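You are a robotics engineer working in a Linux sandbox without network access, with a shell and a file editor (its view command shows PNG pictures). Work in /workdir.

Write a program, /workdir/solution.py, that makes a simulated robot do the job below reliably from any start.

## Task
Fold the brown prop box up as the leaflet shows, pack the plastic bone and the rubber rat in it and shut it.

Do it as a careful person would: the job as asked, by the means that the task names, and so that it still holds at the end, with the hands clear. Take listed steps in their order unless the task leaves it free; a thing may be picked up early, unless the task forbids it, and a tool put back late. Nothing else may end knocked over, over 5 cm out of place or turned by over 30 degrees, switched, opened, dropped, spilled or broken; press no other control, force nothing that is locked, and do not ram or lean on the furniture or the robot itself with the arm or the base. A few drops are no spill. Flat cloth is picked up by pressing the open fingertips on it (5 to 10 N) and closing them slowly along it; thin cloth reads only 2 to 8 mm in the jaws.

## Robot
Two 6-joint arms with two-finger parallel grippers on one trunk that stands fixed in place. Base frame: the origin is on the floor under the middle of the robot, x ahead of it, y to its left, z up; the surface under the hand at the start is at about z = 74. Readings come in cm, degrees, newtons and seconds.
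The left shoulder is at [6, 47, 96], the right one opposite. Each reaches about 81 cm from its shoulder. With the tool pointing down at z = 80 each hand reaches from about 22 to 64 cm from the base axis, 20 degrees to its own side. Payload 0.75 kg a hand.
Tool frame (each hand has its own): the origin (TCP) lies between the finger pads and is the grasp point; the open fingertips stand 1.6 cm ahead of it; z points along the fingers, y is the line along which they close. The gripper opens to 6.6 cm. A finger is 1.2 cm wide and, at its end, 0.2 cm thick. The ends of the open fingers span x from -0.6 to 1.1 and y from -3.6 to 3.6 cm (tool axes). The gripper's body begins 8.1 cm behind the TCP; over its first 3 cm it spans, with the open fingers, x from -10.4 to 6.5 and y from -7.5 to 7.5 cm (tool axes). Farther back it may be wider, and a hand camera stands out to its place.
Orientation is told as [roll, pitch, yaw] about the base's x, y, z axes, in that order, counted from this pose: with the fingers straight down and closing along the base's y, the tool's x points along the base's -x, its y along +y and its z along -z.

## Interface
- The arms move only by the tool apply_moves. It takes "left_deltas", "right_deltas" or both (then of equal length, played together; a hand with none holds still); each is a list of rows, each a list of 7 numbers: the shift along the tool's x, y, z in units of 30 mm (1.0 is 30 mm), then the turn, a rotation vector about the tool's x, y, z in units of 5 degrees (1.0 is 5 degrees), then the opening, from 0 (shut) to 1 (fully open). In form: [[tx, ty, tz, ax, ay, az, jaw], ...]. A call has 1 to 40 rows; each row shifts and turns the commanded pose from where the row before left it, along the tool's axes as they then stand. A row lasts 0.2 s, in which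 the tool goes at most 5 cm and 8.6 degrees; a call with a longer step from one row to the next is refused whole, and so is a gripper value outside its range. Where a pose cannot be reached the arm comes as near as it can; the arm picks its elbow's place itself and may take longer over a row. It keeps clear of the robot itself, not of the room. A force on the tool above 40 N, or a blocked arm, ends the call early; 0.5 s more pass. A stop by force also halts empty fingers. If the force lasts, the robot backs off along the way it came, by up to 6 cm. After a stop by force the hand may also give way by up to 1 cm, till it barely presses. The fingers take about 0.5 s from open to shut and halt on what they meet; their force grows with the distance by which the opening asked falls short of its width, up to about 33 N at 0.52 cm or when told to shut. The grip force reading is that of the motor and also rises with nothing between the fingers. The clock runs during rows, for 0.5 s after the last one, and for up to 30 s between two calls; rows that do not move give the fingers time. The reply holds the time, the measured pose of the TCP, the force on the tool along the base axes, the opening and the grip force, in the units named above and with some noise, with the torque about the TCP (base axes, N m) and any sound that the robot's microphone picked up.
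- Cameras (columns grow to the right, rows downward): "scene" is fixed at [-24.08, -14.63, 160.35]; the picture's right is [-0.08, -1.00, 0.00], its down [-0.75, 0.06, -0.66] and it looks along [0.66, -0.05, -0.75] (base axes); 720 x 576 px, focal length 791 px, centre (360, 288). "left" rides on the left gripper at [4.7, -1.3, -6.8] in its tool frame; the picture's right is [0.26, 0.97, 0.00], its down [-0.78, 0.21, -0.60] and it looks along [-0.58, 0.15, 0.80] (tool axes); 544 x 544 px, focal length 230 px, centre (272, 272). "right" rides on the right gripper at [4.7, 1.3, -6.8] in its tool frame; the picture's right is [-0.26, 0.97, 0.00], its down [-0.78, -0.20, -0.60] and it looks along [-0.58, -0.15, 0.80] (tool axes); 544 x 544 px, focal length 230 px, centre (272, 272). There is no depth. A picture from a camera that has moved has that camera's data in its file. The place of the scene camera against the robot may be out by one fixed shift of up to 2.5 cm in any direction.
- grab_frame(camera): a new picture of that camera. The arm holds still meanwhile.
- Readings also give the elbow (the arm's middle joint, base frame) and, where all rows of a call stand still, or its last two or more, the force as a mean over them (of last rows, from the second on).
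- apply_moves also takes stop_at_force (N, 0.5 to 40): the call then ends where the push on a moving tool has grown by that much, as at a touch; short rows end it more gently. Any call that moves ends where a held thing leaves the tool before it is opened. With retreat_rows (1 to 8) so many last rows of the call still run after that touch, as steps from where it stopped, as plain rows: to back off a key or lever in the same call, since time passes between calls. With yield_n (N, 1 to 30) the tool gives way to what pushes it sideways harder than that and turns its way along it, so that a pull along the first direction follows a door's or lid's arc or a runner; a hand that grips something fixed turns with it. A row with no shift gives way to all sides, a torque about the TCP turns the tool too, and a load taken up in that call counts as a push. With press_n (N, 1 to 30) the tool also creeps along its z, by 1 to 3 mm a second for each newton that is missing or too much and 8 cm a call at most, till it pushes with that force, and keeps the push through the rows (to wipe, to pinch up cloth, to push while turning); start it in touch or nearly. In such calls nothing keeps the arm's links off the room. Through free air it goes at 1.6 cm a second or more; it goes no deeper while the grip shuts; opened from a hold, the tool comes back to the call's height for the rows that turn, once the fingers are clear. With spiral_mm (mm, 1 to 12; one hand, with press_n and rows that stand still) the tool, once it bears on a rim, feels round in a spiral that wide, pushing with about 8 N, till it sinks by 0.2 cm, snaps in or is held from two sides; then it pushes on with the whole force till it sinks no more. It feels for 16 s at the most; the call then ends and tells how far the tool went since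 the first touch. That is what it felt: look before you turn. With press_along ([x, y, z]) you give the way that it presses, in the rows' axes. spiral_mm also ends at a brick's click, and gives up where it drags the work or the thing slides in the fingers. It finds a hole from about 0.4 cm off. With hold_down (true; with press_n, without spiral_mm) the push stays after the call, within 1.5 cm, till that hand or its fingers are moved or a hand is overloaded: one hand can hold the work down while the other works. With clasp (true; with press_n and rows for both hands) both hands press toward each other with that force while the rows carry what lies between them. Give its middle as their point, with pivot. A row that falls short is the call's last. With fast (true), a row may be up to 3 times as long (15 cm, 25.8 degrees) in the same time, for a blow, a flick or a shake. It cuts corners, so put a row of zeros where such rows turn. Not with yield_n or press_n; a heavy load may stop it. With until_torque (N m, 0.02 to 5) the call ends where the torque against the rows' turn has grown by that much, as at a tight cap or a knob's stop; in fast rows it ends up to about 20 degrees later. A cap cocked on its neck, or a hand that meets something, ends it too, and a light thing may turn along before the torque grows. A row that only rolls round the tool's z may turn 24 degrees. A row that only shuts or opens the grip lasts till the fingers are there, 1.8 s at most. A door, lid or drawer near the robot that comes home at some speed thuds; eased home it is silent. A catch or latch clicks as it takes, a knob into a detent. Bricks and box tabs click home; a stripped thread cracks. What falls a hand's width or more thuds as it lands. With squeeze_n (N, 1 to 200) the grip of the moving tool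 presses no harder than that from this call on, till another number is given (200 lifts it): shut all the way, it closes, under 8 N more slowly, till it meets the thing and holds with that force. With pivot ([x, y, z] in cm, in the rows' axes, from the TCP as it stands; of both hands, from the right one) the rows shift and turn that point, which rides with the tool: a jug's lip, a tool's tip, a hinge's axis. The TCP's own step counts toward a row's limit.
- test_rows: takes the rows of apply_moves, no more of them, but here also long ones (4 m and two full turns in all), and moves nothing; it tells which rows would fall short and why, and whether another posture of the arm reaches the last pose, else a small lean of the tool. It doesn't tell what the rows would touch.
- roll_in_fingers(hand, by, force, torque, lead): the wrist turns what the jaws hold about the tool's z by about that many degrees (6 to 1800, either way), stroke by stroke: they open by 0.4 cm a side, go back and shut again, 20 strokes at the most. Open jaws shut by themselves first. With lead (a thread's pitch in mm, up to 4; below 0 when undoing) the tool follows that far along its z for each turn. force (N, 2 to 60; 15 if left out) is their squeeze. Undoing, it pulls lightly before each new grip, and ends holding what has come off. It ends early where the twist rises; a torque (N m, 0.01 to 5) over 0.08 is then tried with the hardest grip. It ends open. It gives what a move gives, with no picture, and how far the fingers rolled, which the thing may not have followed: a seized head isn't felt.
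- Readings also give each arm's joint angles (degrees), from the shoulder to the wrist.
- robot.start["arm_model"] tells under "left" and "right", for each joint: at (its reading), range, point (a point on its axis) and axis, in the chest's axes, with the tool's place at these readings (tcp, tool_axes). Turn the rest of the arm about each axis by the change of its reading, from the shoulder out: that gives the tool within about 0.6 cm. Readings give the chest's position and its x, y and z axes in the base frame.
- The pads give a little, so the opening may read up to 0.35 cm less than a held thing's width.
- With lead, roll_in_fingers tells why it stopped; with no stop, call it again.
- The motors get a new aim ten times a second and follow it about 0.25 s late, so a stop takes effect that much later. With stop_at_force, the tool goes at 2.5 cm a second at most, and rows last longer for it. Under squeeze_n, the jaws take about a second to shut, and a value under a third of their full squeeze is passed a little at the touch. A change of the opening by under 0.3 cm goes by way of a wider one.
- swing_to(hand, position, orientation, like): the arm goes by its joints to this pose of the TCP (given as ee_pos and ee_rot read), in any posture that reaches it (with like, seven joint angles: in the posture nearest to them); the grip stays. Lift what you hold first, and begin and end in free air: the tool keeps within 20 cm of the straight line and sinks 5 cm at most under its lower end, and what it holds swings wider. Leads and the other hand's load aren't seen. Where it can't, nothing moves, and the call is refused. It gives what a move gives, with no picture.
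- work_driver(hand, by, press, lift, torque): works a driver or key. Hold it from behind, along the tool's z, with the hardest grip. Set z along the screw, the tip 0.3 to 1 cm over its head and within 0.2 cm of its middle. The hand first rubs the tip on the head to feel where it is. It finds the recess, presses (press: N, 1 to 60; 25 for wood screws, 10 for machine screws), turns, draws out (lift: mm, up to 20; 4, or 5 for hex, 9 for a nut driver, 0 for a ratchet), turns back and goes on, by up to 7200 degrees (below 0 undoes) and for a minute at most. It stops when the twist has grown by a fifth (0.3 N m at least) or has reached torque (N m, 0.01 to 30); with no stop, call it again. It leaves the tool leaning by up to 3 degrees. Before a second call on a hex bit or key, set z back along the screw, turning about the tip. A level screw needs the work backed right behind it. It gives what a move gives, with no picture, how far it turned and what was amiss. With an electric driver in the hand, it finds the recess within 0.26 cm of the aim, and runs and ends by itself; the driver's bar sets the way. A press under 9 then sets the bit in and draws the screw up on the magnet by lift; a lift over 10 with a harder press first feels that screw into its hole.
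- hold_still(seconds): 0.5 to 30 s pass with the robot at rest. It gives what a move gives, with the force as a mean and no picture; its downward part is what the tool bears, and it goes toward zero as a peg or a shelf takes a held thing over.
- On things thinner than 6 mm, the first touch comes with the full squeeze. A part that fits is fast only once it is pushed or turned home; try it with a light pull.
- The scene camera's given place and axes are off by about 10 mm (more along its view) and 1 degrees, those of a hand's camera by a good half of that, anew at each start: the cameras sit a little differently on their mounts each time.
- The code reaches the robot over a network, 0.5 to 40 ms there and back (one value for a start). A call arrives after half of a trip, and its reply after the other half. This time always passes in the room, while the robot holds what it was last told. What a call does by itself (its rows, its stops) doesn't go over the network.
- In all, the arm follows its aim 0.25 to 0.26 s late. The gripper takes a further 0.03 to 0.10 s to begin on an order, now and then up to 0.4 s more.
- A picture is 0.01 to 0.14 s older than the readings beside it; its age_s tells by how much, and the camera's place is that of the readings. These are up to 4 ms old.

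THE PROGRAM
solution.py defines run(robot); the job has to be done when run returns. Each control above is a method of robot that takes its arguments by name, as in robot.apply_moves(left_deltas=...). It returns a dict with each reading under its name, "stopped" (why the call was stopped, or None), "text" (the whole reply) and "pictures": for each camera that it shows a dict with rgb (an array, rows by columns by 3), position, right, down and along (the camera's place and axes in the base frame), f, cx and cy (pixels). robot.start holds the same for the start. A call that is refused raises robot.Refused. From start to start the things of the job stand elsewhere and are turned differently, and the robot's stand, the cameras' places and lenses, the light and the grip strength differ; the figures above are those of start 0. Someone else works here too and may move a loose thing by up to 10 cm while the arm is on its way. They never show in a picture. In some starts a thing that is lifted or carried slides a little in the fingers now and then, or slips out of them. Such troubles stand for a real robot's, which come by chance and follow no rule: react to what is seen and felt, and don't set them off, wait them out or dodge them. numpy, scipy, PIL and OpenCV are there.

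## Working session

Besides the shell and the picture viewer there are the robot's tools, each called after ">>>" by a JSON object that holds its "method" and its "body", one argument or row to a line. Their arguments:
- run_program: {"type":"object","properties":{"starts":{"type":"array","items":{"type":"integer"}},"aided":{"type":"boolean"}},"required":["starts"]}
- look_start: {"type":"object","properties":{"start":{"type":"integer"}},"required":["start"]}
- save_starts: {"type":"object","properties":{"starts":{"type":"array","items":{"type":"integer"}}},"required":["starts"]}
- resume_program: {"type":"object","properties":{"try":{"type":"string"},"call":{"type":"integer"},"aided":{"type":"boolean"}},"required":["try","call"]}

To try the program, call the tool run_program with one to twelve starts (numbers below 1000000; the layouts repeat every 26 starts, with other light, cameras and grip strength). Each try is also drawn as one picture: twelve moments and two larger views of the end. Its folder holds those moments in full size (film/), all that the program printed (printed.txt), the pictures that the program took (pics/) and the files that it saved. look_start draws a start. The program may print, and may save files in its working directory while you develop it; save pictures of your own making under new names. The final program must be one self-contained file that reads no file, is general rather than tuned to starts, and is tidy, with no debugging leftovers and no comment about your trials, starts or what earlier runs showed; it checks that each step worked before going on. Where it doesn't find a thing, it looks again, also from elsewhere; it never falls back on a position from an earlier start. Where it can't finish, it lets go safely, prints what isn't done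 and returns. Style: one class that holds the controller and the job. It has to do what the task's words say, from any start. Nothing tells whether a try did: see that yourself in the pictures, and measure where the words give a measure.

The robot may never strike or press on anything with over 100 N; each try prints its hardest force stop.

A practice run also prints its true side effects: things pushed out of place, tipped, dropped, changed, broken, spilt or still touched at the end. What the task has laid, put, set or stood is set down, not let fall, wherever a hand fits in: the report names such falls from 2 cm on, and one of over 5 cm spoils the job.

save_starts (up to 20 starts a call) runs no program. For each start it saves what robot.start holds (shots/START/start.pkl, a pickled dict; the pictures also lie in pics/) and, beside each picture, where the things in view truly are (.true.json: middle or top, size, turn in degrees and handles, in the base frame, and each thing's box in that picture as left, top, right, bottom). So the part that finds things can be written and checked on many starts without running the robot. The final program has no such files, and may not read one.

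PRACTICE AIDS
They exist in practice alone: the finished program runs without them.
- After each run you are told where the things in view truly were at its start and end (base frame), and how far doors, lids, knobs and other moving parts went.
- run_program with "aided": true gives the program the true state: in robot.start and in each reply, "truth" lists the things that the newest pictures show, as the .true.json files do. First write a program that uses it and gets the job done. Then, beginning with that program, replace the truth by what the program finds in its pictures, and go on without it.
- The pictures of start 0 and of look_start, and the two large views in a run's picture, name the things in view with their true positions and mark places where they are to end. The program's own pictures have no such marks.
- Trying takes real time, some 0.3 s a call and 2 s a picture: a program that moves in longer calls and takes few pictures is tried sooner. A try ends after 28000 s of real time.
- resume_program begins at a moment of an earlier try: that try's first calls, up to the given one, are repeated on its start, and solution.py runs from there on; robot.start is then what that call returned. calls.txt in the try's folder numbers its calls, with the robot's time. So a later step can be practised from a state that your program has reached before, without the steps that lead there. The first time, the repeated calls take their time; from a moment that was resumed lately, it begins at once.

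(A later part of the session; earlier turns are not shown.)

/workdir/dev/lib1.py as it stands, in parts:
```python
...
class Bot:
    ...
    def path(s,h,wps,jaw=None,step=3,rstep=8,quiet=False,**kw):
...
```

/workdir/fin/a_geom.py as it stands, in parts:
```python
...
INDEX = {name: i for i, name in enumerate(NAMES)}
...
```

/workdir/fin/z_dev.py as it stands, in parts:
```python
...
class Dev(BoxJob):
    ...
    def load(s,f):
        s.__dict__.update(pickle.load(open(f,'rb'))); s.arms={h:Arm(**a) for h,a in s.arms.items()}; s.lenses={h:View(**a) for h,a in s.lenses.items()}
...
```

```bash
cd /workdir && for k in 23 9 24; do echo "=== $k"; python3 lg.py 070_start$k | cut -c1-900 | sed 's/|carry[^|]*//g; s/|sight[^|]*//g'; done
```

```text
=== 23
#0 0:
#17 1:
#31 2rs: |drag (49,-10,-3)>(46,-22,0) |x 4~3/5 |S 22/23 |S 37/36 |drag (51,-19,-1)>(46,-22,0) |S 73/73 |O 86/86
#97 3ls: |drag (48,-22,2)>(40,-24,0) |! r:F47(8.7,0.5,1.9) |! r:F40(9.0,0.6,2.2) |x 8/0 6/0 |x 1/1 |S 18/18 |drag (36,-24,1)>(40,-24,0) |S 34/33 |S 72/72 |O 84/84
#174 4lfe: |drag (36,-24,0)>(42,-24,6) 34/33 84/83
#197 5rfe: 39/38 84/83
#215 6lbe: 38/39 83/84
#233 7rbe: 35/38 83/86
#251 8wt: |S iw=2~3/7 |S iw=4~3/14 iw=5~3/14 iw=4~3/14 iw=5~3/14 iw=6~3/14 wt=52~3/10,iw=6/53
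#318 9fw: |drag (44,-25,11)>(38,-6,6) 21/22 |! l:left (-0.5,7.3,0.2) |! l:F40(-0.6,7.3,0.1) |! l:F40(-0.6,7.3,0.1) |! l:F40(-0.6,7.4,0.1) |! l:F40(-0.6,7.4,0.1) |! l:F40(-0.6,7.4,0.2) |! l:F40(-0.8,7.7,0.1) |! l:F40(-0.8,7.7,0.1) |! l:F40(-0.8,7.8,0.1) |! l:F40(-0.7,8.0,0.2) |! l:F40(-0.8,8.1,0.2) |! l:F40(-0.7,8.1,0.2) |! l:F40(-0.8,8.2,0.2) |! l:F40(-1.0,8.3,0.2) 57/50 [#406 BAD l 107:0.70] [#410 BAD l 79:0.66] |! l:F40(-0.4,8.2,1.2) |! l:F40(-0.6,8.7,1.0) |! l:F40(-0.8,8.9,1.0) 56/52 |drag (37,-6,10)>(38,-6,6) [#445 BAD r 94:0.70] 55/52 [#449 BAD r 96:0.69] 55/51 [#464 BAD l 83:0.70] [#468 BAD l 85:0.73] |! l:left (-0.4,7.1,3.8) |! l:left (-0.1,-4.8,0.2) [#497 BAD l 95:0.47] 51~3/49 [#501 BAD l 59:0.32] #501 SETBACK locking the front wall the tabs of the front wall do not lock 54~3/49
#506 9fw: [#509 BAD l 102:0.49] [#513 BAD l 105:0.62] [#518 BAD l 64:0.61] [#522 BAD l 36:0.34] |! l:left (-0.3,7.5,0.1) |! l:F40(-0.5,8.0,1.4) |! l:F40(-0.7,8.5,1.3) |! l:F40(-0.8,8.6,2.2) [#556 BAD l 123:0.61] 51/52 [#560 BAD l 69:0.41] [#566 BAD l 71:0.59] [#570 BAD l 41:0.42] |! l:left (-0.2,7.5,0.1) |! l:F40(-0.7,8.1,1.3) |! l:F40(-1.0,8.4,1.1) |! l:F40(-1.2,9.2,0.6) [#604 BAD l 109:0.59] 53/52 |drag (38,-4,7)>(38,-6,6) 52/52 |! l:left (0.1,7.2,0.3) |! l:F40(-0.3,7.7,0.0) |! l:F40(-0.4,7.7,0.0) |! l:F40(-0.5,7.8,0.1) |! l:F40(-0.3,8.4,0.2) |! l:F40(-0.5,8.4,0.6) |! l:F40(-0.7,8.6,0.8) 56/52 #665 SETBACK locking the front wall the tabs of the front wall do not lock [#670 BAD r 92:0.60]
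#672 9fw: 54/52 [#680 BAD l 65:0.59] |! l:left (-0.2,7.4,0.0) |! l:left (-0.4,7.6,0.0) |! l:left (-0.3,7.7,0.2) |! l:left (-0.2,-4.6,0.2) 56/52 |! l:left (-0.4,7.2,3.9) |! l:left (-0.2,6.8,2.8) |! l:F40(-0.6,7.3,0.0) |! l:F40(-0.8,7.5,0.0) |! l:F40(-0.7,7.5,0.0) |! l:F40(-0.6,7.7,0.9) |! l:F40(-0.7,7.9,0.3) |! l:F40(-0.7,8.1,0.8) |! l:F40(-0.9,8.5,0.7) |! l:F40(-1.0,8.7,0.5) 71~9/52 |drag (37,-4,8)>(38,-6,6) 51~4/52 49~4/51 50~3/51 54/51 |! l:left (-0.3,7.4,3.9) |! l:left (-0.3,6.9,1.4) |! l:F40(-0.7,7.8,0.9) |! l:F40(-0.9,8.7,0.8) |! l:F40(-1.0,9.1,0.8) 79~11/52 56/52 52/45 #832 SETBACK locking the front wall the tabs of the front wall do not lock #833 END t=1827 real=2372 False []
=== 9
#0 0:
#17 1:
#32 2rs: |drag (45,-9,29)>(40,-26,30) |x 12/10 |! r:F40(-10.5,0.2,0.1) |! r:F40(-10.3,0.2,0.1) |! r:F40(-9.8,0.2,0.4) |! r:F40(-9.5,0.2,0.9) |x |! r:F40(-10.0,0.1,0.3) |x 12/9 |! r:F40(-10.6,0.0,0.1) |! r:F40(-10.4,-0.1,0.2) |! r:F40(-10.3,-0.1,0.1) |x 10/9 |S 24/24 |drag (46,-19,32)>(40,-26,30) |S 33/31 |S 66/66 |O 84/84
#132 3ls: |drag (46,-21,36)>(40,-28,42) |x 1/0 |x |! r:F44(9.1,0.0,2.0) |x 2/0 |! r:F44(8.7,-0.3,1.7) |x 2/1 |drag (37,-30,44)>(40,-28,42) |x 4/4 |S 17/18 |S 32/32 |drag (37,-30,45)>(40,-28,42) |S 70/70 |O 80/81 |O 81/82
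#253 4lfe: |drag (37,-31,43)>(42,-28,42) 33/32 |! r:left (5.9,4.6,0.6) 86/83
#275 5rfe: 39/38 |! r:left (-5.6,4.2,0.5) 90/87
#294 6lbe: 33/38 |! r:left (5.4,-4.7,0.4) 80/84
#313 7rbe: 32/40 80/86
#331 8wt: |! r:F40(-0.3,14.6,1.3) |! r:F45(-0.2,14.2,1.2) |x |! r:F40(-0.3,14.9,1.0) |! r:F41(-0.2,14.4,1.1) |x iw=2~3/8 |! r:F40(-0.3,15.1,1.2) |! r:F40(-0.1,14.5,1.3) |x iw=3~3/9 |S wt=7~3/-0,iw=6~3/19 |drag (46,-30,48)>(36,-8,6) wt=7/-0,iw=7~3/19 wt=8~3/-0,iw=7~3/19 wt=7~3/-0,iw=6~3/19 wt=7~3/-0,iw=7~3/19 wt=7/-0,iw=7~3/19 wt=6~3/0,iw=7~3/19 |! l:F40(-2.7,18.4,1.2) |! l:F40(-2.7,17.6,1.1) wt=51/33,iw=8/30
#445 9fw: 21/21 |! l:F40(-0.1,7.6,0.3) |! l:F40(-0.2,7.7,0.3) |! l:F40(-0.3,7.8,0.3) |! l:F40(-0.4,7.9,0.9) |! l:F40(-0.5,8.1,0.4) |! l:F40(-0.5,8.3,0.5) |! l:F40(-0.8,8.6,0.5) 61/52 |! l:left (-0.3,6.6,3.1) |! l:left (0.0,-5.0,0.2) |! l:left (-0.2,7.7,0.3) |! l:F40(-0.2,7.9,0.3) |! l:F40(-0.3,8.0,0.3) |! l:F40(-0.3,8.2,0.6) |! l:F40(-0.4,8.4,0.5) |! l:F40(-0.4,8.8,0.5) |! l:F40(-0.6,9.0,0.5) |! l:F40(-0.8,9.1,0.5) 60/52 |! l:F40(-0.4,7.2,0.3) |! l:left (-0.2,-4.6,0.2) |! l:left (1.3,-3.7,4.0) [#589 BAD l 120:0.61] 52/52 [#593 BAD l 99:0.56] #593 SETBACK locking the front wall the tabs of the front wall do not lock [#599 BAD r 77:0.68] [#601 BAD r 112:0.61] [#603 BAD r 106:0.76] 51/52
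#605 9fw: |drag (34,-7,15)>(36,-8,6) [#607 BAD r 95:0.51] [#609 BAD r 80:0.70] [#611 BAD r 120:0.63] [#613 BAD r 117:0.76] 50/52 [#617 BAD r 116:0.68] [#624 BAD r 116:0.69] 48/51 [#628 BAD r 95:0.53] 51/51 |! l:F40(-0.1,7.7,0.3) |! l:F40(-0.2,7.8,0.3) |! l:F40(-0.3,7.8,0.3) |! l:F40(-0.5,8.0,0.6) |! l:F40(-0.5,8.2,0.6) |! l:F40(-0.8,8.5,0.5) |! l:F40(-1.0,8.6,0.6) 70~8/52 56/52 |! l:F40(-0.3,7.6,0.2) |! l:F40(-0.4,7.7,0.2) |! l:F40(-0.4,7.9,1.0) |! l:F40(-0.6,8.2,0.3) |! l:F40(-0.5,7.9,0.7) |! l:F40(-0.6,8.4,0.5) |! l:left (-0.2,-4.4,0.2) 52/52 [#726 BAD l 86:0.68] 53/52 |! l:F40(-0.4,8.4,0.7) |! l:F40(-0.7,8.9,0.5) |! l:F40(-0.8,9.1,0.5) 72~3/52 #762 SETBACK locking the front wall the tabs of the front wall do not lock [#767 BAD r 85:0.59] 71~3/52
#769 9fw: 71/52 70~3/52 |! l:F40(-0.3,8.5,0.8) |! l:F40(-0.5,8.7,0.6) |! l:F40(-0.7,9.0,0.9) 57/52 |drag (33,-5,13)>(36,-8,6) 56/51 55/51 [#827 BAD l 64:0.76] 49/51 |! l:left (-0.1,7.3,0.3) |! l:F40(-0.3,7.7,0.2) |! l:F40(-0.5,7.8,0.2) |! l:F40(-0.5,7.9,0.9) |! l:F40(-0.5,8.0,0.8) |! l:F40(-0.5,8.2,0.3) |! l:F40(-0.6,8.1,0.4) |! l:F40(-0.8,8.2,0.4) 60/52 59/52 |! l:left (-0.4,7.3,4.0) |! l:F40(-0.5,6.8,2.7) |! l:F40(-0.4,6.7,2.2) |! l:F40(-0.4,6.7,2.0) |! l:F40(-0.6,7.3,1.1) |! l:F40(-0.7,7.4,1.0) |! l:F40(-0.7,7.4,1.0) |! l:F40(-0.8,7.5,1.1) 60/52 #920 SETBACK locking the front wall the tabs of the front wall do not lock #923 END t=1998 real=2703 False []
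=== 24
#0 0: [#15 BAD r 4:1.00]
#17 1:
#31 2rs: |drag (33,-13,-37)>(42,-14,-30) |drag (41,-14,-38)>(42,-14,-30) |x 0/0 |! r:F40(-10.0,-0.3,0.2) |x 1/0 |x 3/3 
#253 3ls: |! r:left (7.9,-0.1,1.4) |x 12~3/12 
#391 4lfe: |drag (29,-11,-1)>(32,-10,0) 40/39 83/83
#419 5rfe: |drag (33,-11,1)>(34,-6,0) 38/37 87/86
#446 6lbe: 32/34 82/85
#464 7rbe: 32/38 80/87
#482 8wt: |drag (34,-4,-3)>(30,-14,0) |S |S iw=4~3/10 |drag (31,-17,3)>(30,-14,0) |S iw=7~3/16 iw=8~3/16 wt=49~3/33,iw=9/27
#578 9fw: |drag (30,-15,-1)>(34,-4,0) 20/21 |! l:F40(-0.7,8.5,1.7) |! l:F40(-0.9,8.7,1.6) |! l:F40(-1.0,8.8,2.1) [#640 BAD l 114:0.59] 59/52 57/52 |! l:F40(-0.4,8.4,3.0) |! l:F40(-0.7,9.0,2.9) |! l:F40(-0.5,8.9,4.0) [#682 BAD l 108:0.60] 59/52 58/52 |drag (33,-2,7)>(34,-4,0) 57/51 63/52 #731 SETBACK locking the front wall the tabs of the front wall do not lock [#737 BAD r 94:0.67] 60/52
#739 9fw: |! r:F40(-0.3,7.2,0.1) |! l:F40(-0.6,7.7,0.4) |! l:F40(-0.7,8.2,2.1) |! l:F40(-0.8,8.6,2.2) |! l:left (-0.2,-4.6,0.5) |! l:left (1.0,-3.3,4.6) [#783 BAD l 102:0.60] 57/52 [#787 BAD l 90:0.52] [#793 BAD l 72:0.59] [#797 BAD l 99:0.66] |! l:F40(-0.5,8.5,2.8) |! l:F40(-0.7,8.5,3.0) |! l:F40(-0.7,8.7,3.6) [#829 BAD l 82:0.53] [#833 BAD l 57:0.44] |drag (33,-1,6)>(34,-4,0) [#836 BAD r 103:0.66] [#838 BAD r 83:0.58] 57/52 56/52 55/52 |! l:F40(-0.7,8.4,1.9) |! l:F40(-0.8,8.7,2.3) |! l:F40(-0.8,8.7,3.1) [#889 BAD l 96:0.62] 89~6/52 87/52 88/52 89/44 #903 SETBACK locking the front wall the tabs of the front wall do not lock [#906 BAD r 100:0.74] 89/44
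#908 9fw: 86~4/44 [#916 BAD l 99:0.77] 47/44 48/44 |! l:F40(-0.7,7.8,0.2) #938 END t=2100 real=2687 False []
```

```bash
cd /workdir && for k in 23 9 24 12; do echo "=== $k"; awk '/== 8 /,/== 9 /' runs/070_start$k/log.txt | grep -E '^#[0-9]+ +(l \(|! .*left)|look l' | tail -8 | cut -c1-190; done; awk '/== 8 /,/== 9 /' runs/070_start23/log.txt | grep -E '^#[0-9]+ +r \(' | head -30 | cut -c1-150
```

```text
=== 23
#296   look l ok 221:0.97 (44,-25,11)e(0.5,0.2,0.3) iw=5~3/14
#303   look l ok 181:0.97 (44,-25,11)e(0.4,0.3,0.2) iw=6~3/14
#305     l (-3.0,19.2,1.1) e(0.0,0.1,0.0) r(0.4,-0.3,0.2) j2.5 w2.5 F(-6,16,14)  B(-0.4,-0.1,-0.2)
#307     l (-3.1,16.3,2.7) e(-0.1,-0.1,0.2) r(0.1,-0.2,-0.1) j2.5 w2.5 F(-2,2,-10) wt=8 iw=24 B(-0.4,-0.1,-0.2)
#309     l (-3.1,14.4,4.5) e(-0.1,0.1,-0.2) r(0.8,0.1,-0.1) j2.5 w2.6 F(-4,17,9) wt=22 iw=52 B(-0.4,-0.1,-0.2)
#311     l (-3.1,12.3,4.5) e(-0.1,0.2,-0.5) r(0.7,-0.1,-0.2) j2.5 w2.5 F(-4,18,10) iw=91 B(-0.4,-0.1,-0.2)
#314     l (-3.0,19.3,9.1) e(0.0,0.1,0.2) r(-0.1,-0.1,-0.3) j2.5 w2.5 F(3,-2,-8) wt=10 iw=53 B(-0.3,-0.1,-0.2)
#318   look l ok 182:0.91 (44,-25,11)e(0.5,0.2,0.2) wt=52~3/10 iw=6~2/53
=== 9
#428     l (-3.1,19.7,1.1) e(-0.1,0.5,0.0) r(1.0,0.0,0.2) j2.5 w2.5 F(-6,15,18)  B(-0.1,-0.2,-0.1)
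#429   ! stopped in row 4 (left): F at 40 N  (-2.7,18.4,1.2)
#431   ! stopped in row 4 (left): F at 40 N  (-2.7,17.6,1.1)
#434     l (-2.9,16.2,3.5) e(0.1,-0.1,0.7) r(-0.6,-0.8,0.1) j2.5 w2.6 F(0,7,-13) wt=10 iw=34 B(-0.1,-0.2,-0.1)
#436     l (-3.1,14.4,4.8) e(-0.1,0.1,0.0) r(0.2,-0.1,-0.1) j2.5 w2.6 F(-4,14,7) wt=27 iw=51 B(-0.1,-0.2,-0.1)
#438     l (-3.0,12.2,5.0) e(0.0,0.1,0.0) r(0.0,0.0,0.5) j2.5 w2.6 F(-5,16,7) wt=59 iw=55 B(-0.1,-0.2,-0.1)
#441     l (-2.8,19.2,9.1) e(0.2,0.1,0.2) r(-0.1,-0.4,0.2) j2.5 w2.5 F(2,2,-11) wt=33 iw=30 B(-0.1,-0.2,-0.1)
#445   look l ok 153:0.97 (36,-8,10)e(0.0,0.3,0.0) wt=51~2/33 iw=8~2/30
=== 24
#556   look l ok 162:0.92 (30,-15,-1)e(-0.1,0.2,1.1) iw=7~3/16
#563   look l ok 156:0.95 (30,-15,-1)e(-0.2,0.3,0.8) iw=8~3/16
#565     l (-3.1,19.4,1.0) e(-0.1,0.2,-0.1) r(0.8,0.1,0.2) j2.5 w2.5 F(-5,10,9)  B(0.2,-0.3,-0.8)
#567     l (-3.0,16.1,3.1) e(0.0,-0.1,0.3) r(0.5,-0.2,0.0) j2.5 w2.5 F(0,2,-12) wt=12 iw=26 B(0.2,-0.3,-0.8)
#569     l (-3.1,14.4,4.8) e(-0.1,0.1,0.0) r(0.7,-0.3,0.0) j2.5 w2.5 F(-5,12,8) wt=28 iw=46 B(0.2,-0.3,-0.8)
#571     l (-3.0,12.1,5.1) e(0.0,0.0,0.1) r(0.6,-0.2,0.0) j2.5 w2.5 F(-6,14,8) wt=59 iw=50 B(0.2,-0.3,-0.8)
#574     l (-2.9,19.2,8.9) e(0.1,0.1,0.0) r(0.3,-0.2,0.0) j2.5 w2.5 F(0,1,-8) wt=33 iw=27 B(0.2,-0.3,-0.8)
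#578   look l ok 118:0.97 (30,-15,-1)e(-0.3,0.4,1.1) wt=49~3/33 iw=9~2/27
=== 12
#289   look l ok 200:0.96 (43,-27,1)e(-0.2,0.1,-0.4) lfe=91~2/81
#296   look l ok 183:0.98 (43,-27,0)e(-0.1,0.0,0.4) lfe=90~2/81 iw=5~3/10
#298     l (-2.9,19.2,1.1) e(0.1,0.1,0.0) r(0.2,0.2,0.4) j2.5 w2.6 F(-11,16,10)  B(0.1,0.0,-0.4)
#300     l (-3.0,16.2,2.8) e(0.0,-0.2,0.4) r(-0.2,0.1,0.0) j2.5 w2.6 F(7,-5,-12) wt=12 iw=22 B(0.1,0.0,-0.4)
#302     l (-3.0,14.2,4.8) e(0.0,-0.1,0.0) r(0.3,-0.3,-0.1) j2.5 w2.6 F(-12,20,8) wt=44 iw=29 B(0.1,0.0,-0.4)
#304     l (-3.0,12.1,5.0) e(0.0,0.0,0.0) r(0.1,0.0,-0.1) j2.5 w2.6 F(-8,15,7) wt=77 B(0.1,0.0,-0.4)
#307     l (-3.0,19.0,8.9) e(0.0,-0.2,0.0) r(-0.2,0.0,-0.1) j2.5 w2.6 F(2,-1,-8) wt=44 iw=14 B(0.2,0.0,-0.4)
#311   look l ok 153:0.93 (44,-27,0)e(-0.1,0.0,0.2) lfe=90~2/81 wt=52~3/44 iw=5~2/14
#255     r (0.3,16.4,1.1) e(0.2,-0.1,0.1) r(-0.1,-0.4,-0.3) j6.6 w6.6 F(3,3,6) ls=81 rs=82 lfe=82 rfe=82 lbe=84 rbe=86 B(-0.7,-0.4,-0.5)
#257     r (-0.1,16.3,0.1) e(0.1,0.0,0.1) r(0.3,-0.2,-1.1) j6.6 w6.5 F(-4,-7,25)  B(-0.7,-0.4,-0.5)
#259     r (-0.3,15.0,0.2) e(-0.1,-0.9,0.0) r(-1.0,0.7,-0.4) j3.9 w5.5 F(10,18,15) wt=3 B(-0.7,-1.3,-0.5)
#261     r (-0.2,14.7,1.5) e(-0.1,-0.7,-0.1) r(-0.6,-0.7,2.1) j4.0 w5.0 F(7,9,15) wt=12 iw=22 B(-0.5,-1.5,0.5)
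#264     r (-0.3,16.0,6.9) e(-0.1,-0.3,-0.1) r(-0.3,-0.1,-0.3) j6.6 w6.5 F(-10,-12,1) wt=0 iw=7 B(-0.7,-1.3,0.5)
#268     r (0.2,16.5,1.0) e(0.2,0.0,0.0) r(-0.1,-0.3,-0.3) j6.6 w6.5 F(2,3,6)  B(-0.8,-0.4,0.1)
#270     r (-0.1,16.3,0.2) e(0.1,0.0,0.2) r(0.4,-0.2,-0.8) j6.6 w6.4 F(1,-1,30)  B(-0.8,-0.4,0.1)
#272     r (-0.3,15.3,0.2) e(-0.1,-0.6,0.0) r(-0.7,0.5,-0.2) j3.9 w5.2 F(10,19,16)  B(-0.7,-1.0,0.1)
#274     r (-0.3,14.8,1.5) e(-0.1,-0.5,0.0) r(-0.7,-0.6,1.8) j3.7 w4.9 F(5,12,17) wt=10 iw=32 B(-0.5,-1.4,1.1)
#277     r (-0.2,16.2,6.8) e(0.0,-0.1,-0.2) r(-0.4,0.3,0.0) j6.5 w6.5 F(-13,-11,0) wt=1 iw=14 B(-0.6,-1.1,1.1)
#299     r (0.0,11.3,1.3) e(0.0,0.5,0.1) r(0.3,-0.3,0.6) j0.0 w0.1 F(-7,-4,7)  B(-0.5,-0.1,-0.3)
#301     r (0.0,11.1,0.3) e(0.0,0.3,0.1) r(0.1,-0.4,0.7) j0.0 w0.0 F(-15,-5,31)  B(-0.4,-0.1,-0.3)
#316     r (0.0,10.8,10.3) e(0.1,0.0,0.1) r(0.2,0.2,0.5) j0.0 w0.1 F(-2,1,-10)  B(-0.3,-0.1,-0.2)
```

```bash
cd /workdir && for k in 1 20 7; do echo "=== $k"; awk '/== 16 /,0' runs/070_start$k/log.txt | head -30 | cut -c1-170 | grep -vE '^#[0-9]+ +l \(' | head -22; done; for k in 1 7 12 16 17 20; do grep -h "look" runs/070_start$k/log.txt | awk -v k=$k '{n=substr($1,2)+0} 1' | tail -0; python3 - $k <<'E'
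import sys,glob,pickle,re
k=sys.argv[1]; L=open(f'/workdir/runs/070_start{k}/log.txt').read(); n=int(re.search(r'#(\d+) == 16',L)[1])
fs=[f for f in sorted(glob.glob(f'/workdir/runs/070_start{k}/shot*.pkl')) if n<int(f[-7:-4])<n+14]
sys.path.insert(0,'/workdir'); from solution import *
d=pickle.load(open(fs[-1],'rb')); print(k,fs[-1][-7:-4],{x:(round(d['state'][69+INDEX[x]]),round(d['T'][x]['now'])) for x in ('back wall','lid','lid flap','left lid wing','right lid wing','left back ear','right back ear')})
E
done
```

```text
=== 1
#607 == 16 shutting the lid t=1442 real=1816
#610   look r ok 94:0.87 (36,-8,6)e(-0.3,0.0,-0.3) 
#612   look l ok 246:0.94 (36,-8,6)e(-0.2,0.0,-0.1) 
#620   look r ok 105:0.83 (37,-8,8)e(0.1,0.3,1.8) bw=31~1/26
#623     r (2.8,-26.5,6.3) e(0.3,0.4,0.1) r(0.4,-0.4,0.9) j0.0 w0.0 F(3,-2,4)  B(-0.2,-0.3,-1.8)
#625     r (2.3,-11.5,18.6) e(-0.2,0.4,0.3) r(0.4,-0.6,1.1) j0.0 w0.0 F(0,-3,-9) lbe=88 bw=70 l=6 B(-0.2,-0.3,-1.8)
#627     r (2.5,-1.8,16.0) e(0.0,0.3,0.2) r(0.0,-0.7,0.4) j0.0 w0.0 F(-10,-7,4) bw=90 l=30 B(-0.2,-0.3,-1.8)
#629     r (3.4,2.6,14.8) e(0.9,-1.2,1.1) r(-0.7,-1.9,-0.6) j6.6 w6.4 F(-15,-26,9) lbe=91 bw=81 l=61 lf=33 B(0.9,0.3,1.2)
#631     r (2.9,3.0,11.4) e(0.4,0.0,1.9) r(0.0,-2.0,0.1) j6.6 w6.5 F(-13,-15,18) bw=85 l=73 B(0.3,0.3,-1.8)
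#632   ! stopped in row 3 (right): F at 40 N  (3.2,3.1,11.4)
#634   ! stopped in row 4 (right): F at 40 N  (3.2,3.3,10.7)
#637     r (2.8,3.4,7.5) e(0.3,-0.5,0.2) r(-0.5,-0.2,-0.7) j6.6 w6.6 F(-13,-14,3) l=87 lf=-51 B(0.7,0.5,-0.8)
#639     r (2.9,3.6,6.7) e(0.4,-0.7,0.5) r(-0.7,0.0,0.3) j6.6 w6.4 F(-17,-26,12) l=90 lf=-65 B(0.7,0.5,-0.8)
#640   ! stopped in row 14 (left): the held thing left the tool (-4.9,13.6,8.9)
#645     r (2.3,5.1,6.5) e(-0.2,-0.1,0.1) r(-0.1,0.4,0.0) j6.6 w6.6 F(15,19,-4) bw=88 B(-0.8,2.3,-5.8)
#647     r (2.4,5.4,6.2) e(-0.1,-0.2,0.6) r(0.2,-0.3,-0.2) j6.6 w6.6 F(2,3,5)  B(-0.6,2.5,-5.8)
#650     r (2.7,5.5,14.6) e(0.2,-0.1,0.6) r(0.4,-0.5,-0.4) j6.6 w6.6 F(0,0,-8) bw=83 l=66 B(-0.6,2.6,-5.8)
#654   look r BAD 28:0.24 58:0.47 (37,-8,8)e(0.9,-2.6,4.8) ls=90~0/90 rs=89~0/90 lfe=88~2/90 rfe=89~2/90 lbe=90~2/88 rbe=90~2/88 fw=91~0/90 wt=92~2/95 iw=87~1/84 bw=87~4/
#656   look r BAD 3:0.02 3:0.02 (37,-8,8)e(7.6,-1.8,-24.2) ls=90~0/90 rs=89~0/90 lfe=88~2/90 rfe=89~2/90 lbe=90~2/85 rbe=90~2/86 fw=91~0/90 wt=92~2/95 iw=87~1/84 bw=87~4/
#658   look r BAD 2:0.01 9:0.05 (37,-8,8)e(9.7,-3.2,-1.2) ls=90~0/90 rs=89~0/90 lfe=88~2/90 rfe=89~2/90 lbe=90~2/93 rbe=90~2/88 fw=91~0/90 wt=92~2/95 iw=87~1/84 bw=87~4/5
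#660   look r ok 36:0.22 183:0.89 (27,-8,8)e(0.4,-3.1,-0.6) ls=90~1/90 rs=85~12/90 lfe=88~22/90 rfe=89~22/90 lbe=89~22/85 rbe=83~2/86 fw=92~22/90 wt=92~22/95 iw=87~22/84 
#662   look r BAD 49:0.31 29:0.21 (27,-8,8)e(0.4,-3.1,-0.6) ls=90~1/90 rs=85~12/90 lfe=88~22/90 rfe=89~22/90 lbe=89~22/85 rbe=83~2/86 fw=92~22/90 wt=92~22/95 iw=87~22/84 
=== 20
#622 == 16 shutting the lid t=1519 real=1814
#625   look r ok 179:0.90 (36,-9,6)e(-0.1,-0.1,-0.1) lfe=88~5/90 rfe=87~4/90 wt=92~4/86 iw=88~4/93
#627   look l ok 214:0.90 (36,-9,6)e(-0.1,-0.1,-0.1) lfe=83~1/90 rfe=86~1/90 wt=92~4/86 iw=88~4/93
#635   look r ok 128:0.91 (36,-9,6)e(-0.1,0.0,-0.8) lfe=83~1/90 wt=92~4/90
#638     r (2.7,-26.7,7.2) e(0.2,0.1,0.0) r(0.0,0.3,0.5) j0.0 w0.0 F(4,-2,5)  B(0.1,0.0,0.8)
#640     r (2.1,-8.4,18.2) e(-0.4,0.1,0.0) r(-0.3,0.5,0.8) j0.0 w0.0 F(-1,-3,-9) lbe=87 bw=55 l=49 B(0.1,0.0,0.8)
#642     r (2.9,-2.5,16.7) e(0.4,-0.4,0.9) r(0.7,-0.5,-0.8) j0.0 w0.0 F(-9,-13,9) lbe=93 wt=93 bw=63 l=61 B(0.5,0.5,3.8)
#644     r (3.7,1.9,15.1) e(1.2,-1.2,1.8) r(0.3,-2.7,-0.2) j6.6 w6.6 F(-10,-25,16) ls=92 rs=92 lbe=118 iw=85 bw=70 llw=106 rlw=106 B(1.4,1.3,9.8)
#645   ! stopped in row 6 (right): F at 40 N  (3.9,2.1,14.2)
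#647   ! stopped in row 3 (right): F at 40 N  (4.2,2.3,13.6)
#649   ! stopped in row 3 (right): F at 40 N  (4.2,2.6,13.3)
#651     r (4.2,2.6,13.3) e(1.7,-0.4,3.9) r(1.7,-3.3,0.1) j6.6 w6.6 F(1,1,1) lbe=124 bw=74 llw=119 rlw=117 lf=97 B(1.7,1.3,10.8)
#653     r (3.3,3.4,7.4) e(0.8,-0.5,0.1) r(-0.3,-0.4,0.2) j6.6 w6.6 F(-9,-14,6) lbe=98 l=91 llw=167 rlw=165 lf=119 B(1.5,1.3,9.8)
#655     r (3.0,3.6,6.2) e(0.5,-0.7,0.0) r(-1.2,-0.3,-0.1) j6.6 w6.6 F(-9,-18,9) l=95 llw=172 rlw=171 B(1.4,1.1,8.8)
#656   ! left OUT: row 6 (row 6: the arm would meet the other arm; short by 0.8 cm and 1.0 degrees) (-4.8,8.7,4.5)
#657   ! stopped in row 5 (left): the held thing left the tool (-5.4,10.5,5.8)
#662     r (2.8,4.8,7.3) e(0.3,-0.3,0.9) r(-0.3,-0.3,0.4) j6.6 w6.6 F(12,17,6) lbe=104 l=88 llw=166 rlw=165 B(1.2,2.2,8.8)
#663   ! stopped in row 5 (right): F at 54 N  (3.5,5.0,10.3)
#664   ! stopped in row 4 (right): F at 47 N  (3.6,4.6,8.5)
#666     r (3.1,5.8,7.1) e(0.6,0.2,1.5) r(0.7,-1.6,0.8) j6.6 w6.5 F(7,5,28) lbe=124 l=98 llw=172 rlw=172 lf=88 B(1.7,2.7,8.8)
#669     r (2.6,5.5,14.0) e(0.1,-0.1,0.0) r(0.5,-0.2,-0.1) j6.6 w6.5 F(-1,-1,-8) lbe=119 bw=59 l=73 llw=122 rlw=120 lf=82 B(0.6,5.8,9.8)
#673   look r BAD 23:0.17 79:0.41 (36,-9,6)e(0.1,-6.1,-9.8) ls=90~0/92 rs=88~0/92 lfe=83~1/90 rfe=86~1/90 lbe=90~2/88 rbe=90~2/88 fw=88~0/90 wt=92~4/95 iw=88~4/84 bw=87~4
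=== 7
#648 == 16 shutting the lid t=1509 real=1863
#651   look r ok 102:0.96 (38,-10,1)e(0.0,-0.1,-0.6) iw=86~2/92
#653   look l ok 206:0.88 (38,-10,1)e(0.0,-0.1,-0.6) iw=86~2/92
#661   look r ok 103:0.97 (38,-10,2)e(0.0,-0.1,-0.3) 
#664     r (2.9,-27.0,5.9) e(0.4,0.1,0.3) r(-0.1,-0.3,-0.2) j0.0 w0.0 F(3,-2,5)  B(-0.1,0.1,0.3)
#666     r (2.6,-11.8,18.2) e(0.1,0.0,-0.1) r(-0.3,0.0,0.1) j0.0 w0.0 F(1,-2,-10) lbe=88 wt=90 iw=89 bw=74 l=8 B(-0.1,0.1,0.3)
#668     r (2.6,-2.1,15.5) e(0.1,0.0,-0.2) r(-0.4,0.0,0.2) j0.0 w0.0 F(-11,-8,4) bw=90 l=33 B(-0.1,0.1,0.3)
#670     r (2.5,3.9,13.7) e(0.0,-0.1,-0.2) r(-0.5,0.3,0.1) j6.6 w6.6 F(-11,-14,0) l=52 B(-0.1,0.2,0.3)
#672     r (2.6,2.9,9.5) e(0.1,-0.1,0.0) r(-0.4,0.0,-0.4) j6.6 w6.6 F(-11,-12,1) bw=85 l=72 lf=103 B(-0.1,0.2,0.3)
#674     r (2.7,3.7,7.3) e(0.2,-0.1,0.0) r(-0.3,0.2,-0.4) j6.6 w6.6 F(-13,-14,3) l=80 lf=98 B(-0.1,0.2,-0.7)
#676     r (2.7,3.9,6.1) e(0.2,-0.4,-0.1) r(-0.6,0.1,-0.1) j6.6 w6.6 F(-11,-17,3) l=85 B(-0.1,0.2,-0.7)
#680     r (2.5,4.8,5.8) e(0.0,-0.3,-0.7) r(-0.7,0.4,0.0) j6.6 w6.6 F(15,20,-4) l=89 B(-0.1,-0.2,0.3)
#682     r (2.5,5.2,5.7) e(0.0,-0.4,0.1) r(-0.4,0.2,0.0) j6.6 w6.6 F(3,6,6) bw=90 l=92 lf=88 B(-0.1,-0.2,0.3)
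#685     r (2.6,5.5,14.2) e(0.1,-0.1,0.2) r(-0.1,-0.1,-0.3) j6.6 w6.6 F(0,-1,-8)  B(-0.1,-0.2,0.3)
#689   look r ok 114:0.89 (38,-10,2)e(0.0,0.0,-0.3) bw=86~1/88 l=89~1/94 lf=86~4/86
#690 == END t=1590 real=1984 True ['rubber rat', 'plastic bone']
1 620 {'back wall': (31, 26), 'lid': (-2, -1), 'lid flap': (63, 62), 'left lid wing': (99, 98), 'right lid wing': (100, 100), 'left back ear': (83, 85), 'right back ear': (85, 86)}
7 661 {'back wall': (29, 28), 'lid': (-2, -1), 'lid flap': (58, 59), 'left lid wing': (94, 92), 'right lid wing': (99, 100), 'left back ear': (81, 84), 'right back ear': (83, 85)}
12 589 {'back wall': (29, 27), 'lid': (2, 4), 'lid flap': (67, 66), 'left lid wing': (97, 98), 'right lid wing': (99, 99), 'left back ear': (80, 83), 'right back ear': (84, 87)}
16 641 {'back wall': (30, 27), 'lid': (-1, 2), 'lid flap': (83, 84), 'left lid wing': (97, 95), 'right lid wing': (99, 99), 'left back ear': (83, 84), 'right back ear': (84, 85)}
17 717 {'back wall': (29, 28), 'lid': (-2, 0), 'lid flap': (63, 64), 'left lid wing': (91, 90), 'right lid wing': (98, 98), 'left back ear': (82, 85), 'right back ear': (84, 86)}
20 635 {'back wall': (24, 20), 'lid': (13, 15), 'lid flap': (82, 81), 'left lid wing': (98, 97), 'right lid wing': (98, 99), 'left back ear': (78, 81), 'right back ear': (86, 87)}
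```

View /workdir/runs/070_start1/film.png

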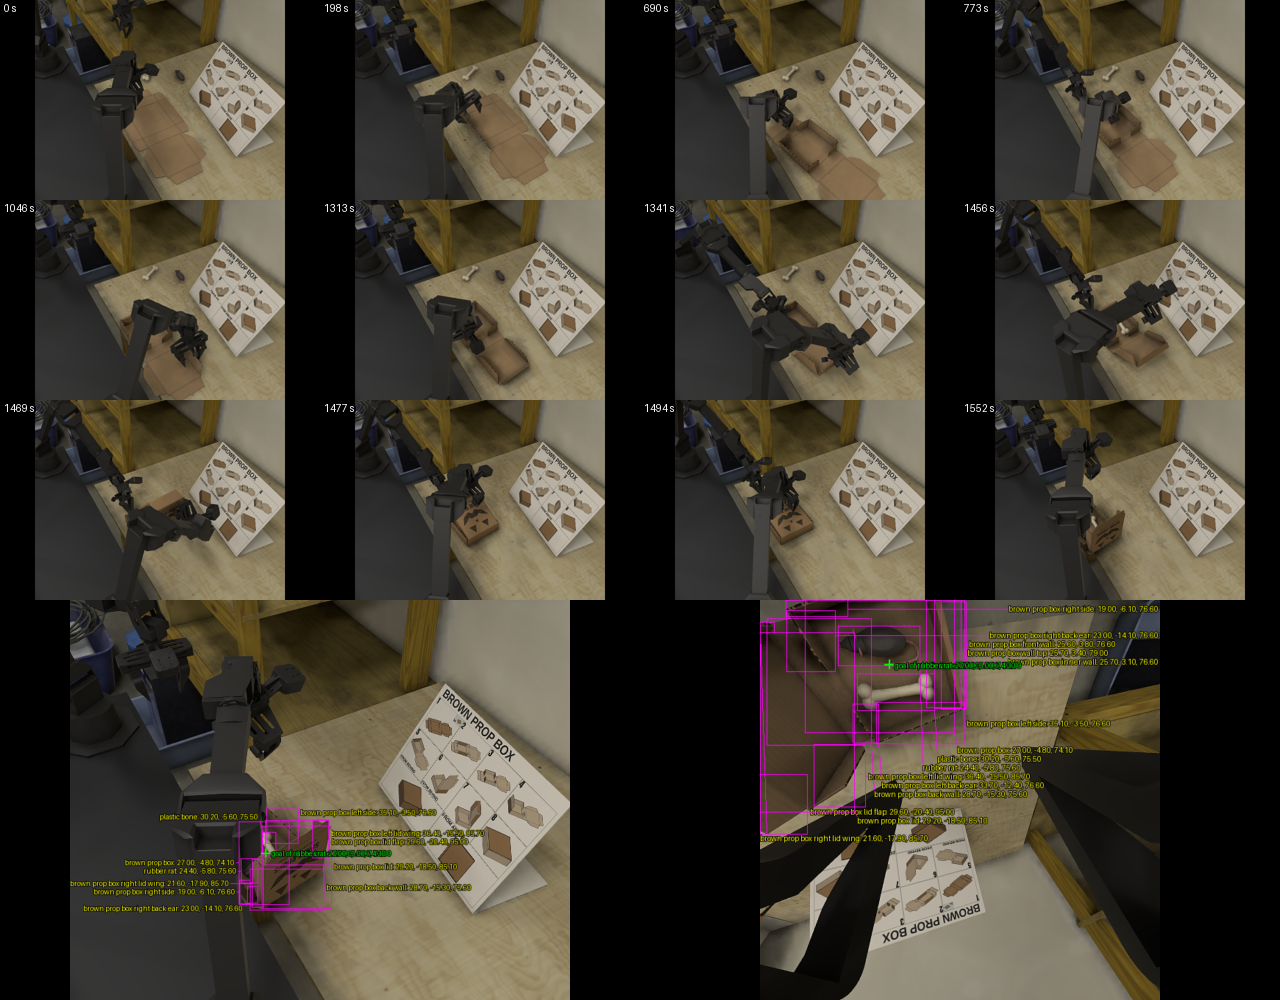

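```bash
cd /workdir && ls runs/070_start1/pics | tail -60 | grep png | tr '\n' ' '; sed -n '622,632p' runs/070_start1/calls.txt | cut -c1-120
```

```text
625_left.png 635_left.png 637_left.png 644_left.png 648_left.png 650_left.png 658_left.png 662_left.png 665_right.png 667_left.png 669_scene.png 671_scene.png 673_scene.png 675_right.png 678_scene.png 680_scene.png 682_scene.png 684_scene.png 686_scene.png 692_scene.png 694_scene.png 698_scene.png 700_scene.png 702_scene.png 705_scene.png 709_right.png 711_right.png 713_right.png 715_right.png 717_right.png 622 1464.8 s apply_moves
623 1464.9 s grab_frame
624 1468.8 s apply_moves
625 1468.8 s grab_frame
626 1470.9 s apply_moves
627 1471.0 s grab_frame
628 1474.9 s apply_moves
629 1475.0 s grab_frame
630 1477.4 s apply_moves
631 1477.4 s grab_frame
632 1478.5 s apply_moves
```

```bash
cd /workdir && python3 - <<'E'
import cv2,numpy as np
ims=[cv2.resize(cv2.imread(f'runs/070_start1/pics/{n}_scene.png')[130:400,170:440],None,fx=1.6,fy=1.6,interpolation=cv2.INTER_CUBIC) for n in (680,682,684,686,692,694)]
im=np.vstack([np.hstack(ims[:3]),np.hstack(ims[3:])]); cv2.imwrite('v/a.png',(255*(im/255)**.6).astype(np.uint8))
E
```

```text
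(no output)
```

View /workdir/v/a.png

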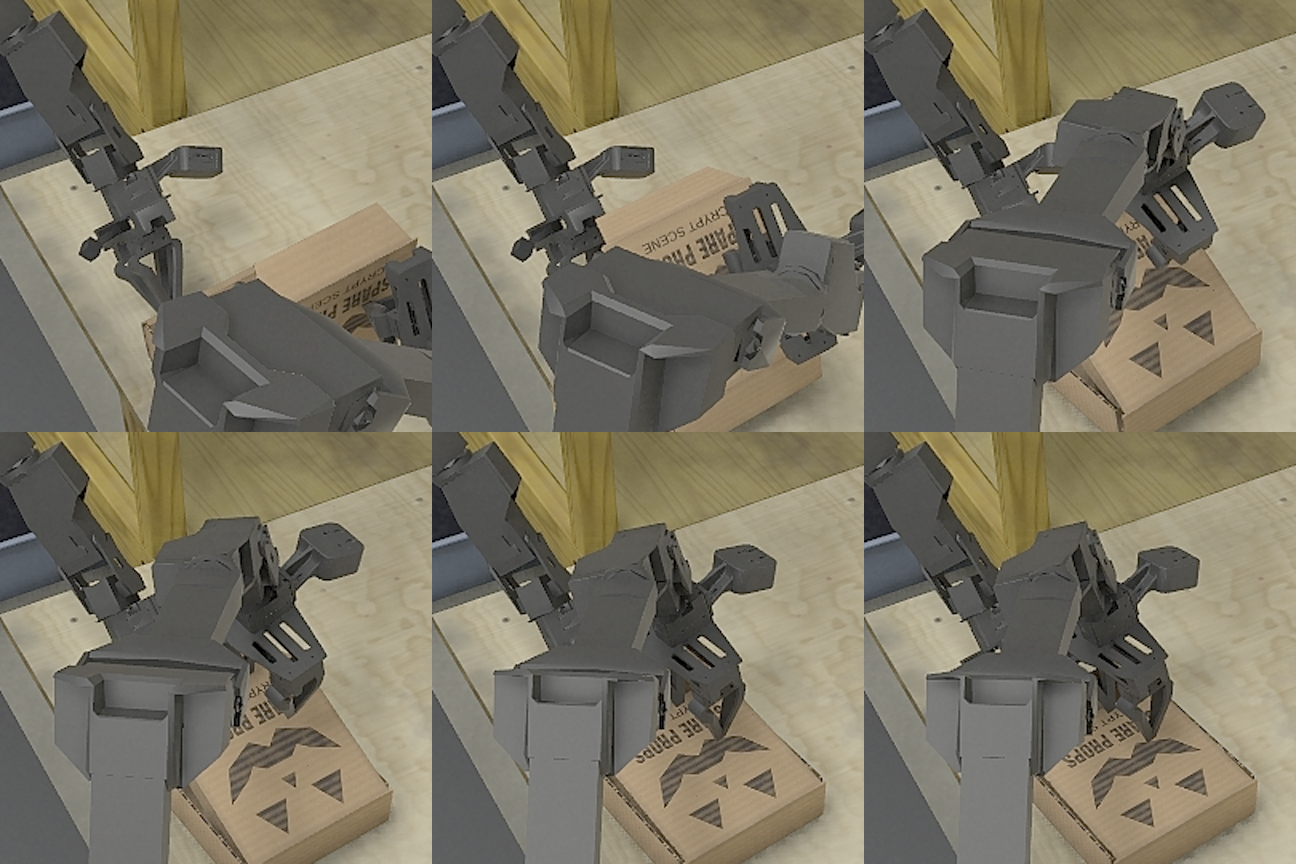

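```bash
cd /workdir && for k in 1 7; do awk '/== 16 /,0' runs/070_start$k/log.txt | head -8 | cut -c1-170 | grep -E '^#[0-9]+ +l \('; done; ls runs/070_start1/pics/68*; python3 - <<'E'
import json
for n in (682,684,686):
    import glob
    for f in glob.glob(f'/workdir/runs/070_start1/pics/{n}_scene*.json'): print(f,open(f).read()[:600])
E
ls runs/070_start1 | grep -v pkl; ls runs/070_start1/film
```

```text
#614     l (-5.1,9.6,5.2) e(-0.1,-0.1,0.0) r(0.2,-0.2,-0.1) j1.1 w2.6 F(-5,7,7)  B(0.2,0.0,0.1)
#616     l (-5.0,8.5,5.2) e(0.0,0.1,0.1) r(0.1,0.1,0.1) j1.1 w1.1 F(-4,12,6)  B(0.2,0.0,0.1)
#618     l (-5.1,8.6,4.0) e(-0.1,0.1,-0.7) r(1.2,-0.2,-0.3) j1.1 w1.6 F(1,0,19) bw=26 B(0.2,0.1,0.1)
#655     l (-5.1,9.3,5.3) e(-0.1,-0.3,0.1) r(-0.3,0.0,-0.5) j1.1 w2.6 F(-6,10,6) rbe=85 B(0.0,0.1,0.6)
#657     l (-5.0,8.2,5.2) e(0.0,-0.2,0.1) r(-0.5,0.0,-0.2) j1.1 w1.1 F(-9,14,6)  B(0.0,0.0,0.6)
#659     l (-5.1,8.4,4.6) e(-0.1,-0.1,-0.2) r(0.0,-0.5,-0.2) j1.1 w1.4 F(10,-13,18)  B(0.0,0.0,0.6)
runs/070_start1/pics/680_scene.json
runs/070_start1/pics/680_scene.png
runs/070_start1/pics/682_scene.json
runs/070_start1/pics/682_scene.png
runs/070_start1/pics/684_scene.json
runs/070_start1/pics/684_scene.png
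runs/070_start1/pics/686_scene.json
runs/070_start1/pics/686_scene.png
/workdir/runs/070_start1/pics/682_scene.json {"position": [1.01, -80.87, 171.42], "right": [0.8761, -0.4821, 0.0], "down": [-0.3438, -0.6248, -0.701], "along": [0.3379, 0.6141, -0.7132], "f": 791.3, "cx": 360.0, "cy": 288.0, "age_s": 0.033}
/workdir/runs/070_start1/pics/684_scene.json {"position": [1.01, -80.87, 171.42], "right": [0.8761, -0.4821, 0.0], "down": [-0.3438, -0.6248, -0.701], "along": [0.3379, 0.6141, -0.7132], "f": 791.3, "cx": 360.0, "cy": 288.0, "age_s": 0.051}
/workdir/runs/070_start1/pics/686_scene.json {"position": [1.01, -80.87, 171.42], "right": [0.8761, -0.4821, 0.0], "down": [-0.3438, -0.6248, -0.701], "along": [0.3379, 0.6141, -0.7132], "f": 791.3, "cx": 360.0, "cy": 288.0, "age_s": 0.052}
calls.txt
film
film.png
log.txt
pics
printed.txt
solution.py
00_0s.png
01_198s.png
02_690s.png
03_773s.png
04_1046s.png
05_1313s.png
06_1341s.png
07_1456s.png
08_1469s.png
09_1477s.png
10_1494s.png
11_1552s.png
```

```bash
cd /workdir && for k in 20 16 12; do echo == $k; awk '/== 13 /,/== 14 /' runs/070_start$k/log.txt | grep -E '^#[0-9]+ +(r \(|look)' | tail -10 | cut -c1-150; done
```

```text
== 20
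#569   look r ok 94:0.90 (36,-8,6)e(-0.2,0.1,-0.1) 
#576   look r ok 86:0.93 (36,-8,6)e(-0.1,0.0,-0.3) 
#578     r (-0.1,-30.2,5.1) e(-0.1,0.0,-0.1) r(0.3,0.2,0.2) j3.5 w3.5 F(3,-1,7)  B(0.1,0.0,0.3)
#580     r (0.1,-30.1,2.2) e(0.1,0.0,-0.1) r(0.1,-0.2,0.3) j0.0 w0.2 F(3,-2,4)  B(0.1,0.0,0.3)
#582     r (0.1,-28.8,7.8) e(0.1,0.0,0.0) r(-0.2,-0.2,0.3) j0.0 w0.2 F(-3,-2,-12) bw=9 l=8 lf=82 B(0.1,0.0,0.3)
#584     r (0.0,-25.2,13.9) e(0.0,0.1,0.0) r(0.1,-0.7,0.2) j0.0 w0.2 F(-10,-8,-3) bw=18 l=20 lf=75 B(0.1,0.0,0.3)
#586     r (-0.3,-16.3,20.0) e(-0.3,0.3,-0.4) r(0.6,-0.8,0.2) j0.0 w0.2 F(-12,-14,-7) wt=86 iw=93 bw=28 l=45 lf=64 B(0.1,-0.1,0.3)
#588     r (-0.3,-11.1,21.6) e(-0.3,0.1,-0.2) r(0.0,-0.9,0.6) j0.0 w0.2 F(-12,-19,-4) lbe=87 bw=56 l=29 B(0.1,-0.1,0.3)
#591     r (0.1,-21.8,19.7) e(0.1,-0.1,0.0) r(-0.2,-0.8,0.1) j3.5 w3.5 F(1,-1,-10) lbe=81 bw=22 l=16 lf=81 B(0.1,0.0,0.3)
#595   look r ok 85:0.97 (36,-8,5)e(-0.1,0.1,-0.6) wt=92~2/86 iw=87~1/93 bw=30~1/22 l=6~2/16
== 16
#575   look r ok 104:0.92 (36,-8,6)e(0.0,-0.1,-0.4) 
#582   look r ok 89:0.95 (36,-8,5)e(0.0,-0.2,-0.6) 
#584     r (0.0,-30.1,5.1) e(0.0,0.1,-0.1) r(0.4,0.1,0.0) j3.5 w3.7 F(1,0,4)  B(0.0,0.2,0.6)
#586     r (0.0,-30.0,2.1) e(0.0,0.0,-0.1) r(0.1,0.2,0.4) j0.0 w0.2 F(3,-1,7)  B(0.0,0.2,0.6)
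#588     r (0.1,-28.8,7.9) e(0.1,0.0,0.1) r(0.0,-0.3,-0.3) j0.0 w0.2 F(-2,-2,-11) bw=10 l=8 lf=81 B(0.0,0.2,0.6)
#590     r (0.1,-25.3,13.9) e(0.1,0.1,0.0) r(0.2,-0.6,0.1) j0.0 w0.2 F(-8,-8,-2) bw=25 l=13 lf=78 B(0.0,0.2,0.6)
#592     r (0.0,-16.6,20.3) e(0.0,0.0,0.0) r(0.1,-0.3,0.2) j0.0 w0.2 F(-7,-14,-3) lbe=87 bw=53 lf=74 B(0.0,0.2,0.6)
#594     r (-0.1,-11.2,21.8) e(-0.1,0.0,0.1) r(0.4,-0.2,0.2) j0.0 w0.2 F(-8,-18,-4) rbe=88 bw=69 lf=71 B(0.0,0.2,0.6)
#597     r (0.0,-21.8,19.9) e(0.0,-0.1,0.3) r(0.2,-0.2,-0.4) j3.5 w3.5 F(1,-1,-8) lbe=84 rbe=85 bw=28 l=2 lf=84 B(0.0,0.2,0.6)
#601   look r ok 93:0.91 (36,-8,6)e(0.0,-0.2,-0.5) bw=29~2/28 l=-0~2/2
== 12
#521   look r ok 111:0.91 (38,-10,0)e(-0.2,0.1,-0.2) lfe=85~1/90
#528   look r ok 109:0.92 (38,-10,0)e(-0.2,-0.1,-0.4) lfe=85~1/90
#530     r (-0.2,-31.7,4.7) e(-0.2,0.1,-0.1) r(0.2,0.1,-0.2) j3.5 w4.5 F(2,-2,6)  B(0.2,0.1,0.4)
#532     r (-0.2,-30.6,1.9) e(-0.2,0.0,-0.1) r(-0.1,0.1,0.0) j0.0 w0.2 F(-1,-2,5)  B(0.2,0.1,0.4)
#534     r (0.0,-29.4,7.8) e(0.0,0.0,0.0) r(0.2,-0.2,0.0) j0.0 w0.2 F(-1,-1,-11) l=8 lf=63 B(0.2,0.1,0.4)
#536     r (0.0,-25.8,14.1) e(0.0,0.1,0.1) r(0.0,-0.5,-0.3) j0.0 w0.2 F(0,-1,-10) l=13 lf=59 B(0.2,0.1,0.4)
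#538     r (0.0,-17.0,20.7) e(0.0,0.1,-0.1) r(0.1,-0.2,-0.1) j0.0 w0.2 F(-11,-13,-5) bw=51 l=17 lf=55 B(0.3,0.1,0.4)
#540     r (0.0,-11.3,22.2) e(0.0,0.2,0.0) r(-0.1,-0.2,-0.1) j0.0 w0.2 F(-12,-17,-5) bw=67 B(0.3,0.1,0.4)
#543     r (0.1,-23.9,20.4) e(0.1,-0.2,0.1) r(-0.2,-0.6,-0.8) j3.5 w3.5 F(0,-1,-8) bw=27 l=4 lf=66 B(0.3,0.1,0.4)
#547   look r ok 101:0.94 (38,-10,0)e(-0.1,0.0,0.0) lfe=85~1/90 bw=30~2/27 l=-0~2/4
```

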